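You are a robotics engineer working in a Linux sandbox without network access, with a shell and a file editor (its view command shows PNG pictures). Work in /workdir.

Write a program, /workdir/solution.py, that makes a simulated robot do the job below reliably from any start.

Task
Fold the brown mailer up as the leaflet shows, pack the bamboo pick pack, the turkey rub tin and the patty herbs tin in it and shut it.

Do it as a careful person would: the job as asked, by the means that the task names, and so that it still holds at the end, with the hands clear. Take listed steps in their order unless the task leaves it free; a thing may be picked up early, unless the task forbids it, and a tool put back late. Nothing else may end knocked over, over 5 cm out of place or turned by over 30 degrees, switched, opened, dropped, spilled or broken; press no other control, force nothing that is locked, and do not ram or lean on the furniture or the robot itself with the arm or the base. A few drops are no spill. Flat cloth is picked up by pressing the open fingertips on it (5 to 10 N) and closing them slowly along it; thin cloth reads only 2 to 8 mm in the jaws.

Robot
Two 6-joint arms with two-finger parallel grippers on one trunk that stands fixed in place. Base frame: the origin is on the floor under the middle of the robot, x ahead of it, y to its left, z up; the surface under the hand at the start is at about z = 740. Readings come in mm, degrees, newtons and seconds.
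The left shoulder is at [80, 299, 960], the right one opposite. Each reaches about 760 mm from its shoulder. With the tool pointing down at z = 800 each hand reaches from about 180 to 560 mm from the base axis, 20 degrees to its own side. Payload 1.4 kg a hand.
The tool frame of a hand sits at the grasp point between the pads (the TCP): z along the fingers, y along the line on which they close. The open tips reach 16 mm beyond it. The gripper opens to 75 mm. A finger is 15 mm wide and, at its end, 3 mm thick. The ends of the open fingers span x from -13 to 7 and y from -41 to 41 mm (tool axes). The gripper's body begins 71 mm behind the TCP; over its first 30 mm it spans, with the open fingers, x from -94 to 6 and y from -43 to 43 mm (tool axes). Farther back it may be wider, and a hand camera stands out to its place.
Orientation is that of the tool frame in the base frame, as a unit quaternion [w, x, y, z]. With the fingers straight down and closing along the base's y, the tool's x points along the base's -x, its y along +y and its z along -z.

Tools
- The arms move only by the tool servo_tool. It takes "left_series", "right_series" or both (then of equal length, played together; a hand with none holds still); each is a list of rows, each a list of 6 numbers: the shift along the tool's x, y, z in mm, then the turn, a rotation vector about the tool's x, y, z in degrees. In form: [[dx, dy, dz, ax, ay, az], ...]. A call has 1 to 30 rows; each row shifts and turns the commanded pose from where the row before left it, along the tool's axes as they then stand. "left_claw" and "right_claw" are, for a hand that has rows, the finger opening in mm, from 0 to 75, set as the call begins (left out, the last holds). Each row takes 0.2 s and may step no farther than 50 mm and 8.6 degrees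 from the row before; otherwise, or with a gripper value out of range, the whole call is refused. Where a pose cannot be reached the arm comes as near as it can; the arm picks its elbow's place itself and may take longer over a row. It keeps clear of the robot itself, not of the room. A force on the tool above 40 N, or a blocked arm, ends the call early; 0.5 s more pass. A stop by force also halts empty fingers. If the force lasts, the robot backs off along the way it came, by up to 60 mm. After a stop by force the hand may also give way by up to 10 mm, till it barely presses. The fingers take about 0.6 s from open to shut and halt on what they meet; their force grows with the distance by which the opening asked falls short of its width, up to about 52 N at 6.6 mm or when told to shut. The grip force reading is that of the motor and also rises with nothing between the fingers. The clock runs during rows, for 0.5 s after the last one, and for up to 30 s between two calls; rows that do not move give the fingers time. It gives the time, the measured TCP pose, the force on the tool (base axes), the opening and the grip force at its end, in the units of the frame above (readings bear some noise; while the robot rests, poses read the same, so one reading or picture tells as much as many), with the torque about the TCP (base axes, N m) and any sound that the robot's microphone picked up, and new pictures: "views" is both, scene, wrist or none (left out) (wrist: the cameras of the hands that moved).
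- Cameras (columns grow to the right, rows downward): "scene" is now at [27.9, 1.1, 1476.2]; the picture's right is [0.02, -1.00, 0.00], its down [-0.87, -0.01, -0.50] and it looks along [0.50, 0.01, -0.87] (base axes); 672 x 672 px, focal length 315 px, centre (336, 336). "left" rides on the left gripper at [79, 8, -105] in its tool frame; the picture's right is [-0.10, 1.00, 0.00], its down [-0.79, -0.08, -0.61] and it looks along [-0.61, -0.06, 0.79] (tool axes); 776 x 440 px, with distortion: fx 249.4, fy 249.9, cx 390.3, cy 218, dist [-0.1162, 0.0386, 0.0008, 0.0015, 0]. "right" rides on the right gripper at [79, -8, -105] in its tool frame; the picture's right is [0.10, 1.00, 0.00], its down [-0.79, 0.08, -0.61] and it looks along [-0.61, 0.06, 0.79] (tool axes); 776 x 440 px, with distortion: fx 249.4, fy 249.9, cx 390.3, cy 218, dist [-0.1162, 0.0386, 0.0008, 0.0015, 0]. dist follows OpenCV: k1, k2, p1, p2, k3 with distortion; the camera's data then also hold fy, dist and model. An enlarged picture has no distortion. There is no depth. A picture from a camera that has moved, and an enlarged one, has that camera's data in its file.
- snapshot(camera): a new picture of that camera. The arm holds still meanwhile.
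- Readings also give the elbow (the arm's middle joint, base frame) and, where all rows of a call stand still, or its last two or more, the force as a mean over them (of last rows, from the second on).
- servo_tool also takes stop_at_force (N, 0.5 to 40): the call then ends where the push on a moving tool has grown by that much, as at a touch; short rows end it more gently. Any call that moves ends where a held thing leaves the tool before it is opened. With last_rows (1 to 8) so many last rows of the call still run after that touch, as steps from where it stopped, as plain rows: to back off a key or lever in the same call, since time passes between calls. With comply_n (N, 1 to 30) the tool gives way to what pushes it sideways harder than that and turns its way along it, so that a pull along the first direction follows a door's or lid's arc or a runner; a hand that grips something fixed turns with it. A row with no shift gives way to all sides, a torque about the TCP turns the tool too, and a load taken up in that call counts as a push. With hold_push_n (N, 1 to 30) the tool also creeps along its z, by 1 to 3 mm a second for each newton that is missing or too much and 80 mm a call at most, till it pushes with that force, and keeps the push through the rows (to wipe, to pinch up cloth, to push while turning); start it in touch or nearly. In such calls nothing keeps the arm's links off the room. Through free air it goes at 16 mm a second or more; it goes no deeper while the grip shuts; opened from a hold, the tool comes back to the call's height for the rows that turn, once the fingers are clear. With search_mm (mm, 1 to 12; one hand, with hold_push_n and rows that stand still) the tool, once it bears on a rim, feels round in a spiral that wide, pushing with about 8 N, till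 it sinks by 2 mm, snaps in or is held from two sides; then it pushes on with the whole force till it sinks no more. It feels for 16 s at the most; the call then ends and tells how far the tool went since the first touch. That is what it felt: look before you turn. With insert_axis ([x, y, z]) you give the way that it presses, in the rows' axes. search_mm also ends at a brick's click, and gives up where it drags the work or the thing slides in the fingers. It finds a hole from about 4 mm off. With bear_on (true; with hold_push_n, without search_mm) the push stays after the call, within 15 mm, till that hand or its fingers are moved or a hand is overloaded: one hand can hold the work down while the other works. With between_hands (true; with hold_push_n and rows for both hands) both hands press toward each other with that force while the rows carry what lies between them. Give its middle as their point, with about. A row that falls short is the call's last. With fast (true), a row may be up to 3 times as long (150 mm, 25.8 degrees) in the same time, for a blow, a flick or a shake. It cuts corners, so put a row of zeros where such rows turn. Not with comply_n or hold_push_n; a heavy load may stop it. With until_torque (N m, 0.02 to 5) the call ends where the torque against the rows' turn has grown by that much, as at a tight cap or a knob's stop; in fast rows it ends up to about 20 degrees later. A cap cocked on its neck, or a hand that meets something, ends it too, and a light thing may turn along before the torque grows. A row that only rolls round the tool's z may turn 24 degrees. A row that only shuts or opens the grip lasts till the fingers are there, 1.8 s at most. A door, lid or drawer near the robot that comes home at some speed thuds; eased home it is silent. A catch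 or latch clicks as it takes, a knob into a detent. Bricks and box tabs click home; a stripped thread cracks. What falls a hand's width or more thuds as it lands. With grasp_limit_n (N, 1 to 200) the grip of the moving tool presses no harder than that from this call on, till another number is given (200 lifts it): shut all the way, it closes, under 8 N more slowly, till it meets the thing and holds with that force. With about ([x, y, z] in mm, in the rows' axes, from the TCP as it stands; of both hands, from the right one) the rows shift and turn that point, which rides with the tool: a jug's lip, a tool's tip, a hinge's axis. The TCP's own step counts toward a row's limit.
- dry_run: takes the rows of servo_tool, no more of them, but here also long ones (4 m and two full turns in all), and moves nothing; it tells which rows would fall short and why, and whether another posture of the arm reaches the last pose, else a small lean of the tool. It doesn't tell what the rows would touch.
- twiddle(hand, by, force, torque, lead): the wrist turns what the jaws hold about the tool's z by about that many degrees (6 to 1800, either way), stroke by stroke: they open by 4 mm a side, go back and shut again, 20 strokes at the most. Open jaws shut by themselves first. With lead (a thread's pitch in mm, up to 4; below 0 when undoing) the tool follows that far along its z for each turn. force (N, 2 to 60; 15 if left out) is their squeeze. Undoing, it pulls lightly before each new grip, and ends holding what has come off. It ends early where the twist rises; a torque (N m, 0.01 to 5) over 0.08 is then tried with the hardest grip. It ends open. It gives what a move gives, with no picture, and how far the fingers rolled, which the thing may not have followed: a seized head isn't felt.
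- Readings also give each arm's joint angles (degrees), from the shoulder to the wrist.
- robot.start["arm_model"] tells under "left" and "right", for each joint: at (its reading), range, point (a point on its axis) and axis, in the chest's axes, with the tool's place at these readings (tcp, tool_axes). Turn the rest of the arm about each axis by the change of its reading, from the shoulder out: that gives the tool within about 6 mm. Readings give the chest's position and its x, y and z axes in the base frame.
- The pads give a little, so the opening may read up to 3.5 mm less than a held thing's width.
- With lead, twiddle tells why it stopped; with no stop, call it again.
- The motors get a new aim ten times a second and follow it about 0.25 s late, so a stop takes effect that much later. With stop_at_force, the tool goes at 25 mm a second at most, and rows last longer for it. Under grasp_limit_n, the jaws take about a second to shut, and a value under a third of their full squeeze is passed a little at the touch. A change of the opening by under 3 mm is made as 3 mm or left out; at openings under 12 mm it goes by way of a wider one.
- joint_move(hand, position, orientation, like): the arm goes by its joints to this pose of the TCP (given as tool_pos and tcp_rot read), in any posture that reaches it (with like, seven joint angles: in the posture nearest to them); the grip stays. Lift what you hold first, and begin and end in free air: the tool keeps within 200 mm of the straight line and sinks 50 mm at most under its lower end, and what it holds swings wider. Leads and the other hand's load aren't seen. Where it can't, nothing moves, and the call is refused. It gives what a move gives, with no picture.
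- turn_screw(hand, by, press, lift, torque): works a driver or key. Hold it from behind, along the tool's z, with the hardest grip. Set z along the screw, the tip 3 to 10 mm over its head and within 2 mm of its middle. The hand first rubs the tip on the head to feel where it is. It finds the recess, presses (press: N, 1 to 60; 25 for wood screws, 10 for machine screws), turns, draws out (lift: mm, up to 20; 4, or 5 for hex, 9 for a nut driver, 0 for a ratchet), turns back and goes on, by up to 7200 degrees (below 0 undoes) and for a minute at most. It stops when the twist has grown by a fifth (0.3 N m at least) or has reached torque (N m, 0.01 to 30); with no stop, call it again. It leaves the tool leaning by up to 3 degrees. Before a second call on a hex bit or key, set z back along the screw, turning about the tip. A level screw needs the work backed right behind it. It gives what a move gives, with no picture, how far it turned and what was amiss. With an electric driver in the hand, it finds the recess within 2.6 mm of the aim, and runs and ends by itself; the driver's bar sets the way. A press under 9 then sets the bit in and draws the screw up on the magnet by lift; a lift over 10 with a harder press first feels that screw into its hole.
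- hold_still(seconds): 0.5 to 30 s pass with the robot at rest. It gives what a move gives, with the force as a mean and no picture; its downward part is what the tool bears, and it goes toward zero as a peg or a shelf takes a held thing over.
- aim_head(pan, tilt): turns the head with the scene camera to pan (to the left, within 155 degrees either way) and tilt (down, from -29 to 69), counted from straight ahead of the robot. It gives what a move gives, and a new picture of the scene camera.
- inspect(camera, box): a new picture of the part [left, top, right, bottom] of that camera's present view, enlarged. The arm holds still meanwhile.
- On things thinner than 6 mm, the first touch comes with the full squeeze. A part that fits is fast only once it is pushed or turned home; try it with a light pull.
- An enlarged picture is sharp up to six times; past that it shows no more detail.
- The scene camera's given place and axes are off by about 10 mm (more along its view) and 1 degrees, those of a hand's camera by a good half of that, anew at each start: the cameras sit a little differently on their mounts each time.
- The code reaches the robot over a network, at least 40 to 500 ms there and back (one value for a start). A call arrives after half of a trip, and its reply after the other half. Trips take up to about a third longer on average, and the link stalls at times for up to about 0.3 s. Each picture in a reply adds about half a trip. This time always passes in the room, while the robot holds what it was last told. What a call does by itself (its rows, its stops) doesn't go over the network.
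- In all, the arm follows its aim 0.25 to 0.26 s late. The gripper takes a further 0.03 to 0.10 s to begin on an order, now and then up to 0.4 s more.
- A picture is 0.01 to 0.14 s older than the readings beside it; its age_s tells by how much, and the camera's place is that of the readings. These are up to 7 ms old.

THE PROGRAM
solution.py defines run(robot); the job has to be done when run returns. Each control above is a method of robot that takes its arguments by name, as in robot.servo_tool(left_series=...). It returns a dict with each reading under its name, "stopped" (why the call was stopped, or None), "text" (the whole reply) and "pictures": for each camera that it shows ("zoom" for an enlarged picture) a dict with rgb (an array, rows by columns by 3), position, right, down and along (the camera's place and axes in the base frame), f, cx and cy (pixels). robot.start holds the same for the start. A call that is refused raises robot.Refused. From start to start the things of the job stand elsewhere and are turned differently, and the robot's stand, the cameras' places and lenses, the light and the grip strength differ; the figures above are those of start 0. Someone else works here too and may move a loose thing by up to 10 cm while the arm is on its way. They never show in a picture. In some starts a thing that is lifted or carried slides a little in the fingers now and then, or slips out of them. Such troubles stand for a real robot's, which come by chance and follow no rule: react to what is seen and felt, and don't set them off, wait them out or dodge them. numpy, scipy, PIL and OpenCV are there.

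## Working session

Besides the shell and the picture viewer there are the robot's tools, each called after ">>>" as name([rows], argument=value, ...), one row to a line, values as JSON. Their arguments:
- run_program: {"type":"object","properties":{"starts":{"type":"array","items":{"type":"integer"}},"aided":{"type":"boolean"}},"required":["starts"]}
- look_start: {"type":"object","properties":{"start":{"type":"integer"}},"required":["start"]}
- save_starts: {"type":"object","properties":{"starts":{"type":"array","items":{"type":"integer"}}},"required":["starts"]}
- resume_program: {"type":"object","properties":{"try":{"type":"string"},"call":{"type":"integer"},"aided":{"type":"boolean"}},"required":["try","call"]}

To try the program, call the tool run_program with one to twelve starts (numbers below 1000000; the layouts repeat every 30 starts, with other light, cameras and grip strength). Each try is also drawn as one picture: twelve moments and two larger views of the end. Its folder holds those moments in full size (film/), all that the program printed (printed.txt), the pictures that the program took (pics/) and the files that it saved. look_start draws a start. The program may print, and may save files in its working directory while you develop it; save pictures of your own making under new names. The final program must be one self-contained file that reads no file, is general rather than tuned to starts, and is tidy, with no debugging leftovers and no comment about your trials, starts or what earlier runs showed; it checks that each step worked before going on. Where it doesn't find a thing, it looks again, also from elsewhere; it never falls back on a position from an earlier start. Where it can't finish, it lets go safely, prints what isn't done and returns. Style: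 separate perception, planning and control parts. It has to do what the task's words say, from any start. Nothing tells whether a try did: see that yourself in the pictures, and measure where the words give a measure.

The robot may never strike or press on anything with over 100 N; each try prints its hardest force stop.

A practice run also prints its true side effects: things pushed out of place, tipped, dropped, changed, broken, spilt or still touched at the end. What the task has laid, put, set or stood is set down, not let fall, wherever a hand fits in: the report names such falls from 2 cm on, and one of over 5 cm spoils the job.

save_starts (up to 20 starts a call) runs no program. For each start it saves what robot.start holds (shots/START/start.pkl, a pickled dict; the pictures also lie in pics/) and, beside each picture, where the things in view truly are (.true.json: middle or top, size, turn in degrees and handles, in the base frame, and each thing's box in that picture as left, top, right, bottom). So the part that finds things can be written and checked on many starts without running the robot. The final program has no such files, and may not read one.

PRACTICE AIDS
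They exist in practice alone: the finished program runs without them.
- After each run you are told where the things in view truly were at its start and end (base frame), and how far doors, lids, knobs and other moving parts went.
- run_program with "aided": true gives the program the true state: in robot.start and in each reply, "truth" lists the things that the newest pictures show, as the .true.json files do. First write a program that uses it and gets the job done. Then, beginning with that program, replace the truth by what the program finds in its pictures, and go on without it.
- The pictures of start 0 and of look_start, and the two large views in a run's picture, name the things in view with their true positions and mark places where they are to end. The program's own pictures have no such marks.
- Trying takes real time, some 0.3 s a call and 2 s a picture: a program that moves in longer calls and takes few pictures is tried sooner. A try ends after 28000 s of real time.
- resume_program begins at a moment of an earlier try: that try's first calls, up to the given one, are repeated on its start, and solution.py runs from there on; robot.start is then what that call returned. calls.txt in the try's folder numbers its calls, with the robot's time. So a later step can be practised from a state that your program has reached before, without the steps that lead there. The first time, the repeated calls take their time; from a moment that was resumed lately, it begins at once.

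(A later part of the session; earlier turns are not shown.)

View /tmp/a.png

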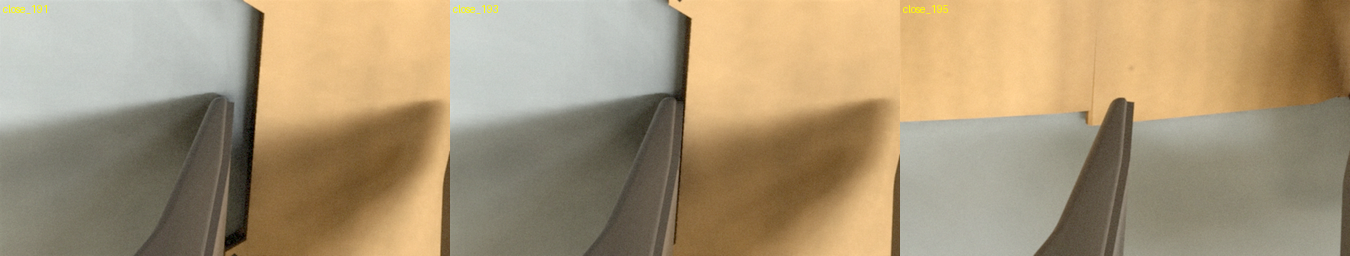

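```bash
cd /workdir; wc -l src/*.py dev/*.py tools/*.py; cat solution.py
```

```text
    17 src/00_head.py
   102 src/10_geometry.py
   105 src/20_mailer.py
   100 src/22_arm.py
    83 src/30_camera.py
   158 src/32_blank.py
   219 src/40_plan.py
   177 src/50_control.py
   115 src/60_job.py
    54 dev/card0.py
  1074 dev/core.py
    23 dev/exp_back.py
    98 dev/harness.py
    30 dev/kin.py
    45 dev/lib0.py
    49 dev/opt.py
    80 dev/vis.py
     3 tools/build.py
    36 tools/mock.py
    40 tools/mock_check.py
    15 tools/mont.py
  2623 total
import sys; sys.path.insert(0,'/workdir/dev')
from harness import *
def side(job,h):
    rig=job.rig; S=SIDES[side_of(h)]
    job.pry(h,Pry(job.mailer,h,'outer'+S,'inner'+S,(230.2,0),0),4.0,2.0,42)
    job.mailer=job.mailer.folded({'outer'+S:18}); job.look()
    a=job.mailer.angles['outer'+S]
    if a<8: raise Trouble('pry')
    r=Roll(job.mailer,h); a=min(a+job.mailer.angles['rim'+S]/2+job.mailer.angles['inner'+S]/2,60)
    job.work(h,r.raising(a,gap=30),claw=0); job.work(h,r.raising(a,gap=3),*[r.raising(v,1.8*min((v-a)/20,1)) for v in np.linspace(a,90,7)[1:]],speed=80); job.note('raised',h); job.look()
    job.work(h,r.rolling(45,3.8),claw=75,wait=2); job.note('open',h); job.look()
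    job.work(h,*[r.rolling(v,3.8) for v in (60,75,90)],speed=60); job.note('90',h); job.look()
    job.work(h,*[r.rolling(v,3.8) for v in (105,120)],r.straddling(32,4,6),r.straddling(18,3),speed=60); job.note('down',h); job.look()
    save(job,'down'+S)
    job.work(h,r.straddling(18,1),claw=0,grasp_limit_n=40,wait=6); job.note('pinch',h,rig.reply[h+'_finger_force']); job.look(h,'scene')
    job.work(h,r.straddling(18),claw=40,wait=2); job.work(h,r.straddling(90),r.straddling(120,out=120)); job.mailer=r.state(90,180); job.look()
@quiet
def run(robot):
    job=load(robot,41,'walls'); rig=job.rig; h='right'
    n0=Job.note
    def note(job,tag,h,*a):
        n0(job,tag,h,*a)
        if tag in('touched','engaged','pried'): closeup(job,h,np.array([0,-15,17.]),30)
    Job.note=note
    side(job,h); save(job,'side1')
```

```bash
cd /workdir; cat src/00_head.py src/10_geometry.py src/20_mailer.py src/22_arm.py
```

```text
"""Folds a roll-end mailer from its flat blank, packs three things into it and shuts it.

Lengths are in mm, angles in degrees, forces in N.  Poses are 4 x 4 matrices.
"""
import cv2
import numpy as np
from scipy.ndimage import map_coordinates
from scipy.spatial.transform import Rotation

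TABLE_Z = 740.0
HANDS = ("left", "right")


class Trouble(Exception):
    """A step did not work and can't be repaired where it was noticed."""


# ======================================================================================
# Geometry
# ======================================================================================

def unit(v):
    v = np.asarray(v, float)
    return v / np.linalg.norm(v)


def cos(degrees):
    return np.cos(np.radians(degrees))


def sin(degrees):
    return np.sin(np.radians(degrees))


def wrap(degrees):
    return (degrees + 180.0) % 360.0 - 180.0


def turn(vector):
    """Rotation matrix of a rotation vector in degrees."""
    return cv2.Rodrigues(np.radians(np.asarray(vector, float)))[0]


def turn_vector(matrix):
    return np.degrees(Rotation.from_matrix(matrix[:3, :3]).as_rotvec())


def rot_x(angle):
    return turn([angle, 0, 0])


def rot_y(angle):
    return turn([0, angle, 0])


def rot_z(angle):
    return turn([0, 0, angle])


def pose(position=(0, 0, 0), rotation=np.eye(3)):
    matrix = np.eye(4)
    matrix[:3, :3] = rotation
    matrix[:3, 3] = position
    return matrix


def twist(six):
    return pose(six[:3], turn(six[3:]))


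def about(point, rotation):
    """The pose that turns things about a point."""
    return pose(point - rotation @ point, rotation)


def inverse(matrix):
    return pose(-matrix[:3, :3].T @ matrix[:3, 3], matrix[:3, :3].T)


def carry(matrix, points):
    return np.asarray(points, float) @ matrix[:3, :3].T + matrix[:3, 3]


def shifted(matrix, shift):
    return pose(matrix[:3, 3] + shift, matrix[:3, :3])


def difference(a, b):
    """Shift and turn (base axes) that lead from pose b to pose a."""
    return np.r_[a[:3, 3] - b[:3, 3], turn_vector(a[:3, :3] @ b[:3, :3].T)]


def blend(a, b, share):
    step = difference(b, a) * share
    return pose(a[:3, 3] + step[:3], turn(step[3:]) @ a[:3, :3])


def yaw_of(matrix):
    return np.degrees(np.arctan2(matrix[1, 0], matrix[0, 0]))


def on_table(x, y, yaw):
    return pose([x, y, TABLE_Z], rot_z(yaw))


def minimise(misses, values, rounds, outliers=None, nudge=1e-3):
    """Gauss-Newton on a vector of misses; the first `outliers` of them count less once they pass 1."""
    values = np.array(values, float)
    for _ in range(rounds):
        miss = misses(values)
        slopes = np.stack([(misses(values + nudge * axis) - miss) / nudge for axis in np.eye(len(values))], 1)
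        weight = np.ones(len(miss))
        if outliers:
            weight[:outliers] = 1 / (1 + miss[:outliers] ** 2)
        weighted = slopes.T * weight
        values -= np.linalg.solve(weighted @ slopes + 1e-9 * np.eye(len(values)), weighted @ miss)
    return values


# ======================================================================================
# Models: the mailer
#
# Mailer frame: origin under the middle of its floor, x to its right, y to its lid, z up.
# Panels are named by kind, with "+" or "-" for the side of x on which they lie.
# ======================================================================================

CARD = 3.0
HALF_DEPTH = 56.4
HALF_LENGTH = 98.2
WALL = 63.0
EAR_X = 95.0
WING_X = 87.0
LID = 109.5


class Panel:
    """A flat piece of the blank.  Its outline runs anticlockwise; cut edges are the free ones."""

    def __init__(self, parent, pivot, axis, outline, joined):
        self.parent = parent
        self.pivot = np.array([*pivot, CARD / 2])
        self.axis = np.array([*axis, 0.0])
        self.outline = np.array(outline, float)
        self.joined = set(joined)

    def mirrored(self, flip_x):
        """The same panel on the other side of the y axis (flip_x) or of the x axis."""
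        flip = np.array([-1, 1] if flip_x else [1, -1])
        count = len(self.outline)
        return Panel(self.parent, self.pivot[:2] * flip, -self.axis[:2] * flip, (self.outline * flip)[::-1],
                     [(count - 2 - edge) % count for edge in self.joined])


def _both_halves(half):
    return half + [(-x, y) for x, y in half[::-1]]


def _build_panels():
    notch = [(4, -109.2), (8.5, -112.5), (11, -119.4)]
    corner = [(83, 264), (81.3, 272.6), (76.4, 280), (69, 284.8), (60.5, 286.5)]
    panels = {
        "floor": Panel(None, (0, 0), (1, 0), _both_halves([(98.2, -56.4), (98.2, 56.4)]), range(4)),
        "front": Panel("floor", (0, -56.4), (-1, 0), _both_halves(notch + [(96, -119.4), (96, -56.4)]), [3, 4, 5]),
        "back": Panel("floor", (0, 56.4), (1, 0), _both_halves([(96, 56.4), (96, 119.5)]), range(4)),
        "lid": Panel("back", (0, 119.5), (1, 0), _both_halves([(88.3, 119.5), (88.3, 229)]), range(4)),
        "tuck": Panel("lid", (0, 229), (1, 0), _both_halves([(83, 229)] + corner), [11]),
    }
    back_ear = Panel("back", (95, 0), (0, -1),
                     [(95, 59.3), (144.5, 59.3), (148.3, 63), (148.3, 101), (123, 115.3), (95, 117.4)], [5])
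    front_ear = back_ear.mirrored(flip_x=False)
    front_ear.parent = "front"
    right_side = {
        "back_ear": back_ear,
        "front_ear": front_ear,
        "outer": Panel("floor", (98.2, 0), (0, -1), [(98.2, -58), (162.2, -58), (162.2, 58), (98.2, 58)], [1, 3]),
        "rim": Panel("outer+", (161.2, 0), (0, -1), [(161.2, -53.6), (168, -53.6), (168, 53.6), (161.2, 53.6)], [1, 3]),
        "inner": Panel("rim+", (168, 0), (0, -1), [(168, -53.6), (230.2, -51.3), (230.2, 51.3), (168, 53.6)], [3]),
        "wing": Panel("lid", (87, 0), (0, -1),
                      [(87, 122), (97, 123.3), (110, 129.8), (122, 140.5), (133, 154.2), (141.8, 168), (141.8, 203.8),
                       (87, 223.3)], [7]),
    }
    for name, panel in right_side.items():
        panels[name + "+"] = panel
        panels[name + "-"] = panel.mirrored(flip_x=True)
        panels[name + "-"].parent = panel.parent.replace("+", "-")
    return panels


PANELS = _build_panels()
SIDES = {1: "+", -1: "-"}


class Mailer:
    """Where the mailer is and how far each crease is folded."""

    def __init__(self, place, angles=None):
        self.place = place
        self.angles = {name: 0.0 for name in PANELS if name != "floor"}
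        self.angles.update(angles or {})

    def folded(self, angles):
        return Mailer(self.place, {**self.angles, **angles})

    def moved(self, place):
        return Mailer(place, self.angles)

    def frame(self, name):
        """The pose that takes a panel's points from the flat blank to the base frame."""
        panel = PANELS[name]
        if panel.parent is None:
            return self.place
        return self.frame(panel.parent) @ about(panel.pivot, turn(panel.axis * self.angles[name]))

    def point(self, name, *flat):
        return carry(self.frame(name), flat)

    def direction(self, name, *flat):
        return self.frame(name)[:3, :3] @ np.array(flat, float)

    def rocked(self, tilt):
        """The mailer rocked back over its back crease, so that its front is in the air."""
        return self.moved(self.place @ about(PANELS["back"].pivot, rot_x(-tilt)))


# ======================================================================================
# Models: the arms
# ======================================================================================

JOINTS = [0, 1, 3, 4, 5, 6]
TIP = np.array([0.0, 0.0, 16.0])
POINTING_DOWN = np.diag([-1.0, 1.0, -1.0])
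JOINT_STIFFNESS = np.array([80.0, 80.0, 80.0, 10.0, 10.0, 10.0])
FRICTION_LEAD = np.array([0.12, 0.26, 0.17, 0.11, 0.15, 0.14])


def read_pose(reply, hand):
    w, x, y, z = reply[hand + "_tcp_rot"]
    return pose(reply[hand + "_tool_pos"], Rotation.from_quat([x, y, z, w]).as_matrix())


def read_joints(reply, hand):
    return np.array(reply[hand + "_joint angles"], float)[JOINTS]


class ArmModel:
    """Kinematics of one arm: as its motors read it, and as it truly stands.

    The true pose adds joint offsets, sag under the arm's weight and a shift of its foot.
    These, with the seat of the hand camera, are the `errors` that the calibration finds.
    """

    SPREAD = np.r_[[2, 2.5, 2.5, 5, 3, 3], [0.15, 0.25, 1.0, 1.0], [3, 3, 3, 0.5, 0.5, 0.5], [5, 5, 5, 0.6, 0.6, 0.6]]

    def __init__(self, description, chest, camera_seat):
        self.zero = np.array(description["at"], float)[JOINTS]
        self.limits = np.array(description["range"], float)[JOINTS]
        self.points = np.array(description["point"], float)[JOINTS] + chest
        self.axes = np.array([unit(description["axis"][joint]) for joint in JOINTS])
        self.tool = pose(np.array(description["tcp"]) + chest,
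                         Rotation.from_matrix(np.array(description["tool_axes"]).T).as_matrix())
        self.camera_seat = camera_seat
        self.errors = np.zeros(len(self.SPREAD))

    def chain(self, joints):
        """Tool pose, and a point and the axis of each joint, at these readings."""
        rotation, shift = np.eye(3), np.zeros(3)
        points, axes = np.empty((6, 3)), np.empty((6, 3))
        for i in range(6):
            points[i], axes[i] = rotation @ self.points[i] + shift, rotation @ self.axes[i]
            rotation = rotation @ turn(self.axes[i] * (joints[i] - self.zero[i]))
            shift = points[i] - rotation @ self.points[i]
        return pose(shift, rotation) @ self.tool, points, axes

    def as_read(self, joints):
        return self.chain(joints)[0]

    def jacobian(self, joints, point=(0, 0, 0)):
        tool, points, axes = self.chain(joints)
        return np.vstack([np.cross(axes, carry(tool, point) - points).T, axes.T])

    def weight_torques(self, joints):
        """Torques (N m) of the arm's own weight on joints 2 to 5."""
        tool, points, axes = self.chain(joints)
        centres = np.array([(points[1] + points[2]) / 2, (points[2] + points[3]) / 2, points[4], points[5],
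                            carry(tool, [-35, 0, -95])])
        weights = np.array([1.3, 1.0, 0.45, 0.4, 0.7]) * 9.81e-3
        arms = [weights[i - 1:] @ (centres[i - 1:] - points[i]) for i in range(1, 5)]
        return np.array([axis[1] * arm[0] - axis[0] * arm[1] for axis, arm in zip(axes[1:5], arms)])

    def truly(self, joints, errors=None, torques=None):
        errors = self.errors if errors is None else errors
        bent = joints + errors[:6]
        bent[1:5] += errors[6:10] * (self.weight_torques(joints) if torques is None else torques)
        foot = pose(errors[10:13]) @ about(self.points[0], turn(errors[13:16]))
        return foot @ self.as_read(bent)

    def seat(self, errors=None):
        """Pose of the hand camera in the tool frame."""
        return self.camera_seat @ twist((self.errors if errors is None else errors)[16:22])

    def solve(self, goal, joints, forward=None):
        """Joint readings near `joints` that bring the tool to the goal, or None."""
        forward = forward or self.truly
        joints = np.array(joints, float)
        scale = np.array([1, 1, 1, 200, 200, 200.0])
        for _ in range(40):
            miss = difference(goal, forward(joints))
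            miss = np.r_[miss[:3], np.radians(miss[3:])] * scale
            if np.linalg.norm(miss) < 0.05:
                return joints
            jacobian = self.jacobian(joints) * scale[:, None]
            step = np.degrees(np.linalg.solve(jacobian.T @ jacobian + 25 * np.eye(6), jacobian.T @ miss))
            joints += step * min(1.0, 20 / np.abs(step).max())
        return None

    def margin(self, joints):
        """How far the joint nearest to its limit is from it."""
        return min((joints - self.limits[:, 0]).min(), (self.limits[:, 1] - joints).min())

    def yield_to(self, joints, force, point):
        """How far the soft joints' aim must lead them for a point of the tool to push with this force."""
        return np.degrees(self.jacobian(joints, point)[:3].T @ np.asarray(force, float) / 1000 / JOINT_STIFFNESS)
```

```bash
cd /workdir; cat src/40_plan.py
```

```text
# ======================================================================================
# Planning: hand poses
# ======================================================================================

class Aim:
    """A true tool pose to go to, and the force with which a point of the tool is to push there."""

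    def __init__(self, tool, force=(0, 0, 0), point=TIP):
        self.tool, self.force, self.point = tool, np.array(force, float), np.array(point, float)


def hand_turn(heading, lean, roll=0.0):
    """Fingers leaning from straight down toward a heading.  At roll 0 the camera trails, at 90 it is on their right."""
    return rot_z(heading) @ rot_y(-lean) @ rot_z(roll) @ POINTING_DOWN


def tool_at(place, rotation, point=TIP):
    """The tool pose that puts a point of the tool at this place."""
    return pose(np.asarray(place, float) - rotation @ np.asarray(point, float), rotation)


def outward(hand):
    return 1 if hand == "left" else -1


def parked(hand):
    return tool_at([270, outward(hand) * 400, 950], hand_turn(0, 0))


def calibration_poses(hand, place):
    """Varied poses from which the hand camera sees much of the blank."""
    side = outward(hand)
    middle = carry(place, [0, 40, 0])
    middle[0] = np.clip(middle[0], 400, 480)
    settings = [(-30, 70, 110, 20, 10, 10), (-20, 60, 80, 45, 40, -60), (40, -20, 100, 45, 20, 50),
                (0, 100, 80, 80, 35, 85), (-60, -30, 90, 20, 25, -75), (50, 40, 120, 10, 35, 0),
                (-10, -50, 80, 60, 10, -20)]
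    return [tool_at(middle + [dx, side * dy, height], hand_turn(-side * heading, lean, side * roll))
            for dx, dy, height, heading, lean, roll in settings]


def side_of(hand):
    """The side of the mailer's x on which a hand works."""
    return -outward(hand)


def attitude(mailer, hand, inward, back, spin):
    """Fingers leaning toward the mailer's middle and toward its back.  Spin 0: camera outward, 90: to the front."""
    side = side_of(hand)
    return (rot_z(yaw_of(mailer.place)) @ rot_y(side * inward) @ rot_x(back) @ rot_z(90 + side * (90 - spin))
            @ POINTING_DOWN)


def beside(mailer, hand):
    """Where a hand waits between two jobs on its side of the mailer."""
    return tool_at(mailer.point("floor", side_of(hand) * 265, -30, 135), attitude(mailer, hand, 25, 12, 45))


def backed_off(tool, distance):
    return shifted(tool, -distance * tool[:3, 2])


def leading_corner(rotation, opening, direction):
    """The point of the fingertips that comes first in a direction (tool frame)."""
    corners = np.array([[x, side * (opening / 2 + 3), TIP[2]] for x in (-7, 6) for side in (-1, 1)])
    lead = corners @ rotation.T @ unit(direction)
    weights = np.exp(lead - lead.max())
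    return weights @ corners / weights.sum()


def touch(place, rotation, direction, force=(0, 0, 0), opening=0):
    """The fingertips touching a place as they come along a direction."""
    corner = leading_corner(rotation, opening, direction)
    return Aim(tool_at(place, rotation, corner), force, corner)


def grip(mailer, panel, spot, heading, face, force=(0, 0, 0)):
    """The fingertips on both faces of a panel, pointing along a heading of the flat blank; tool y is its z * face."""
    z, y = mailer.direction(panel, cos(heading), sin(heading), 0), mailer.direction(panel, 0, 0, face)
    return Aim(tool_at(mailer.point(panel, *spot, CARD / 2), np.c_[np.cross(y, z), y, z]), force)


def between(table, key):
    """A row of a table, interpolated at a value of its first column."""
    table = np.array(table, float)
    return [np.interp(key, table[:, 0], column) for column in table.T[1:]]


# ======================================================================================
# Planning: the folds
# ======================================================================================

DOWN = np.array([0.0, 0.0, -1.0])


class Pry:
    """Lifting a flap that lies flat, by the friction of one open finger on its cut edge."""

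    OPENING = 30.0

    def __init__(self, mailer, hand, crease, panel, edge, back):
        self.mailer, self.crease, self.panel = mailer, crease, panel
        self.side = side_of(hand)
        self.edge = np.array([self.side * edge[0], edge[1], 1.0])
        self.radius = edge[0] - abs(PANELS[crease].pivot[0])
        self.rotation = attitude(mailer, hand, 14, back, 90)
        self.corner = np.array([6.0 if back > 3 else 0.0, -self.side * self.OPENING / 2, TIP[2] + 1])

    def aim(self, angle, offset, press=0.0, lift=0.0):
        """The finger at an offset (inward, backward, up) from the edge, pressing on it and lifting it."""
        state = self.mailer.folded({self.crease: angle})
        place = state.point(self.panel, *(self.edge + np.array(offset) * [-self.side, 1, 1]))
        return Aim(tool_at(place, self.rotation, self.corner),
                   state.direction(self.panel, -self.side * press, 0, lift), self.corner)

    def offset_of(self, tool, angle=0.0):
        frame = self.mailer.folded({self.crease: angle}).frame(self.panel)
        return (carry(inverse(frame) @ tool, self.corner) - self.edge) * [-self.side, 1, 1]


def wing_grip(mailer, back, wing, heading, push=0.0, weight=0.0, depth=26):
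    """The left hand on the left wing, with the back wall at an angle."""
    state = mailer.folded({"back": back, "lid": np.clip(back / 4, 0, 5), "wing-": wing})
    return grip(state, "wing-", (depth - 141.8, 182), heading, -1, state.direction("lid", 0, 0, push) + weight * DOWN)


def front_grip(mailer, tilt, front, weight=0.0):
    """The right hand on the front wall of the rocked mailer; its weight bears on the front crease."""
    state = mailer.rocked(tilt).folded({"front": front})
    aim = grip(state, "front", (25, -93), 112, -1)
    return Aim(aim.tool, weight * DOWN, carry(inverse(aim.tool), state.point("floor", 30, -HALF_DEPTH, 0)))


class Sweep:
    """Folding a panel with the shut fingers on its outer face.

    `leanings` holds the hand's attitude for a few angles of the crease, `torques` what the crease takes (N mm).
    """

    def __init__(self, mailer, hand, crease, spot, leanings, torques):
        self.mailer, self.hand, self.crease = mailer, hand, crease
        self.spot = np.array([side_of(hand) * spot[0], spot[1]])
        self.leanings, self.torques = leanings, torques
        self.start = mailer.angles[crease]
        panel = PANELS[crease]
        self.radius = np.linalg.norm(np.cross(panel.axis, [*self.spot, CARD / 2] - panel.pivot))

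    def aim(self, angle, force=0.0, gap=0.0):
        state = self.mailer.folded({self.crease: angle})
        normal = state.direction(self.crease, 0, 0, 1)
        rotation = attitude(self.mailer, self.hand, *between(self.leanings, angle))
        return touch(state.point(self.crease, *self.spot, -gap), rotation, normal, force * normal)

    def force(self, angle):
        """A crease that has been folded before gives easily up to the angle of that fold."""
        share = np.clip((angle - self.start) / (11 + 0.8 * max(self.start, 0)), 0, 1)
        return share * between(self.torques, angle)[0] / self.radius

    def lag(self, angle, tool):
        """By how many degrees the fingers are short of an angle."""
        aim = self.aim(angle, 1.0)
        return np.degrees((carry(aim.tool, aim.point) - carry(tool, aim.point)) @ aim.force / self.radius)


def front_sweep(mailer):
    return Sweep(mailer, "right", "front", (45, -109), [(50, 28, 38, -15), (100, 33, 20, -10), (150, 35, 5, 0)],
                 [(132, 280), (145, 420)])


def ear_sweep(mailer, hand, wall):
    if wall == "front":
        spot, leanings = (139, -79), [(-15, 15, 36, 0), (45, 33, 25, 45), (100, 40, 12, 80), (170, 28, 0, 90)]
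    else:
        spot, leanings = (139, 79), [(45, 48, 0, 95), (100, 45, 15, 70), (150, 35, 25, 20), (170, 30, 25, 0)]
    return Sweep(mailer, hand, f"{wall}_ear{SIDES[side_of(hand)]}", spot, leanings, [(0, 95)])


def back_sweep(mailer, hand):
    return Sweep(mailer, hand, "back", (86, 108), [(55, 55, 0, 90), (90, 48, 0, 90)], [(132, 280), (145, 420)])


class Roll:
    """Raising a side wall, rolling its inner wall over the ears, and pinching the two together."""

    OPENING = 75.0
    REACH = 22.0

    def __init__(self, mailer, hand):
        self.mailer, self.hand, self.side = mailer, hand, side_of(hand)
        self.outer, self.rim, self.inner = (kind + SIDES[self.side] for kind in ("outer", "rim", "inner"))
        self.far_finger = np.array([0.0, self.side * (self.OPENING / 2 + 1.5), TIP[2]])

    def state(self, raised, rolled=0.0):
        return self.mailer.folded({self.outer: raised, self.rim: rolled / 2, self.inner: rolled / 2})

    def raising(self, angle, force=0.0, gap=0.0):
        """The shut fingers under the end of the inner wall."""
        state, slope = self.state(angle), max(angle, 62.0)
        along = self.mailer.direction("floor", self.side * cos(slope), 0, sin(slope))
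        normal = self.mailer.direction("floor", -self.side * sin(slope), 0, cos(slope))
        place = state.point(self.inner, self.side * 230.2, 0, 0) - self.REACH * along - gap * normal
        push = state.direction(self.inner, -self.side * np.tan(np.radians(max(slope - angle - 20, 0))), 0, 1)
        return touch(place, attitude(self.mailer, self.hand, *between([(45, 40, 10), (90, 25, 18)], angle), 90), normal,
                     force * push)

    def rolling(self, angle, force):
        """The far one of the open fingers on the inner wall, with the outer wall upright."""
        state = self.state(90, angle)
        rotation = attitude(self.mailer, self.hand, *between([(45, 10), (90, 0)], angle), 20, 90)
        return Aim(tool_at(state.point(self.inner, self.side * 208, 0, -1), rotation, self.far_finger),
                   force * state.direction(self.inner, 0, 0, 1), self.far_finger)

    def straddling(self, height, force=0.0, out=0.0):
        """The fingers on both sides of the double wall."""
        self.state(90, 150)
        place = self.mailer.point("floor", self.side * (95 + out), 0, height)
        return Aim(tool_at(place, attitude(self.mailer, self.hand, 0, 20, 90)), force * DOWN)
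```

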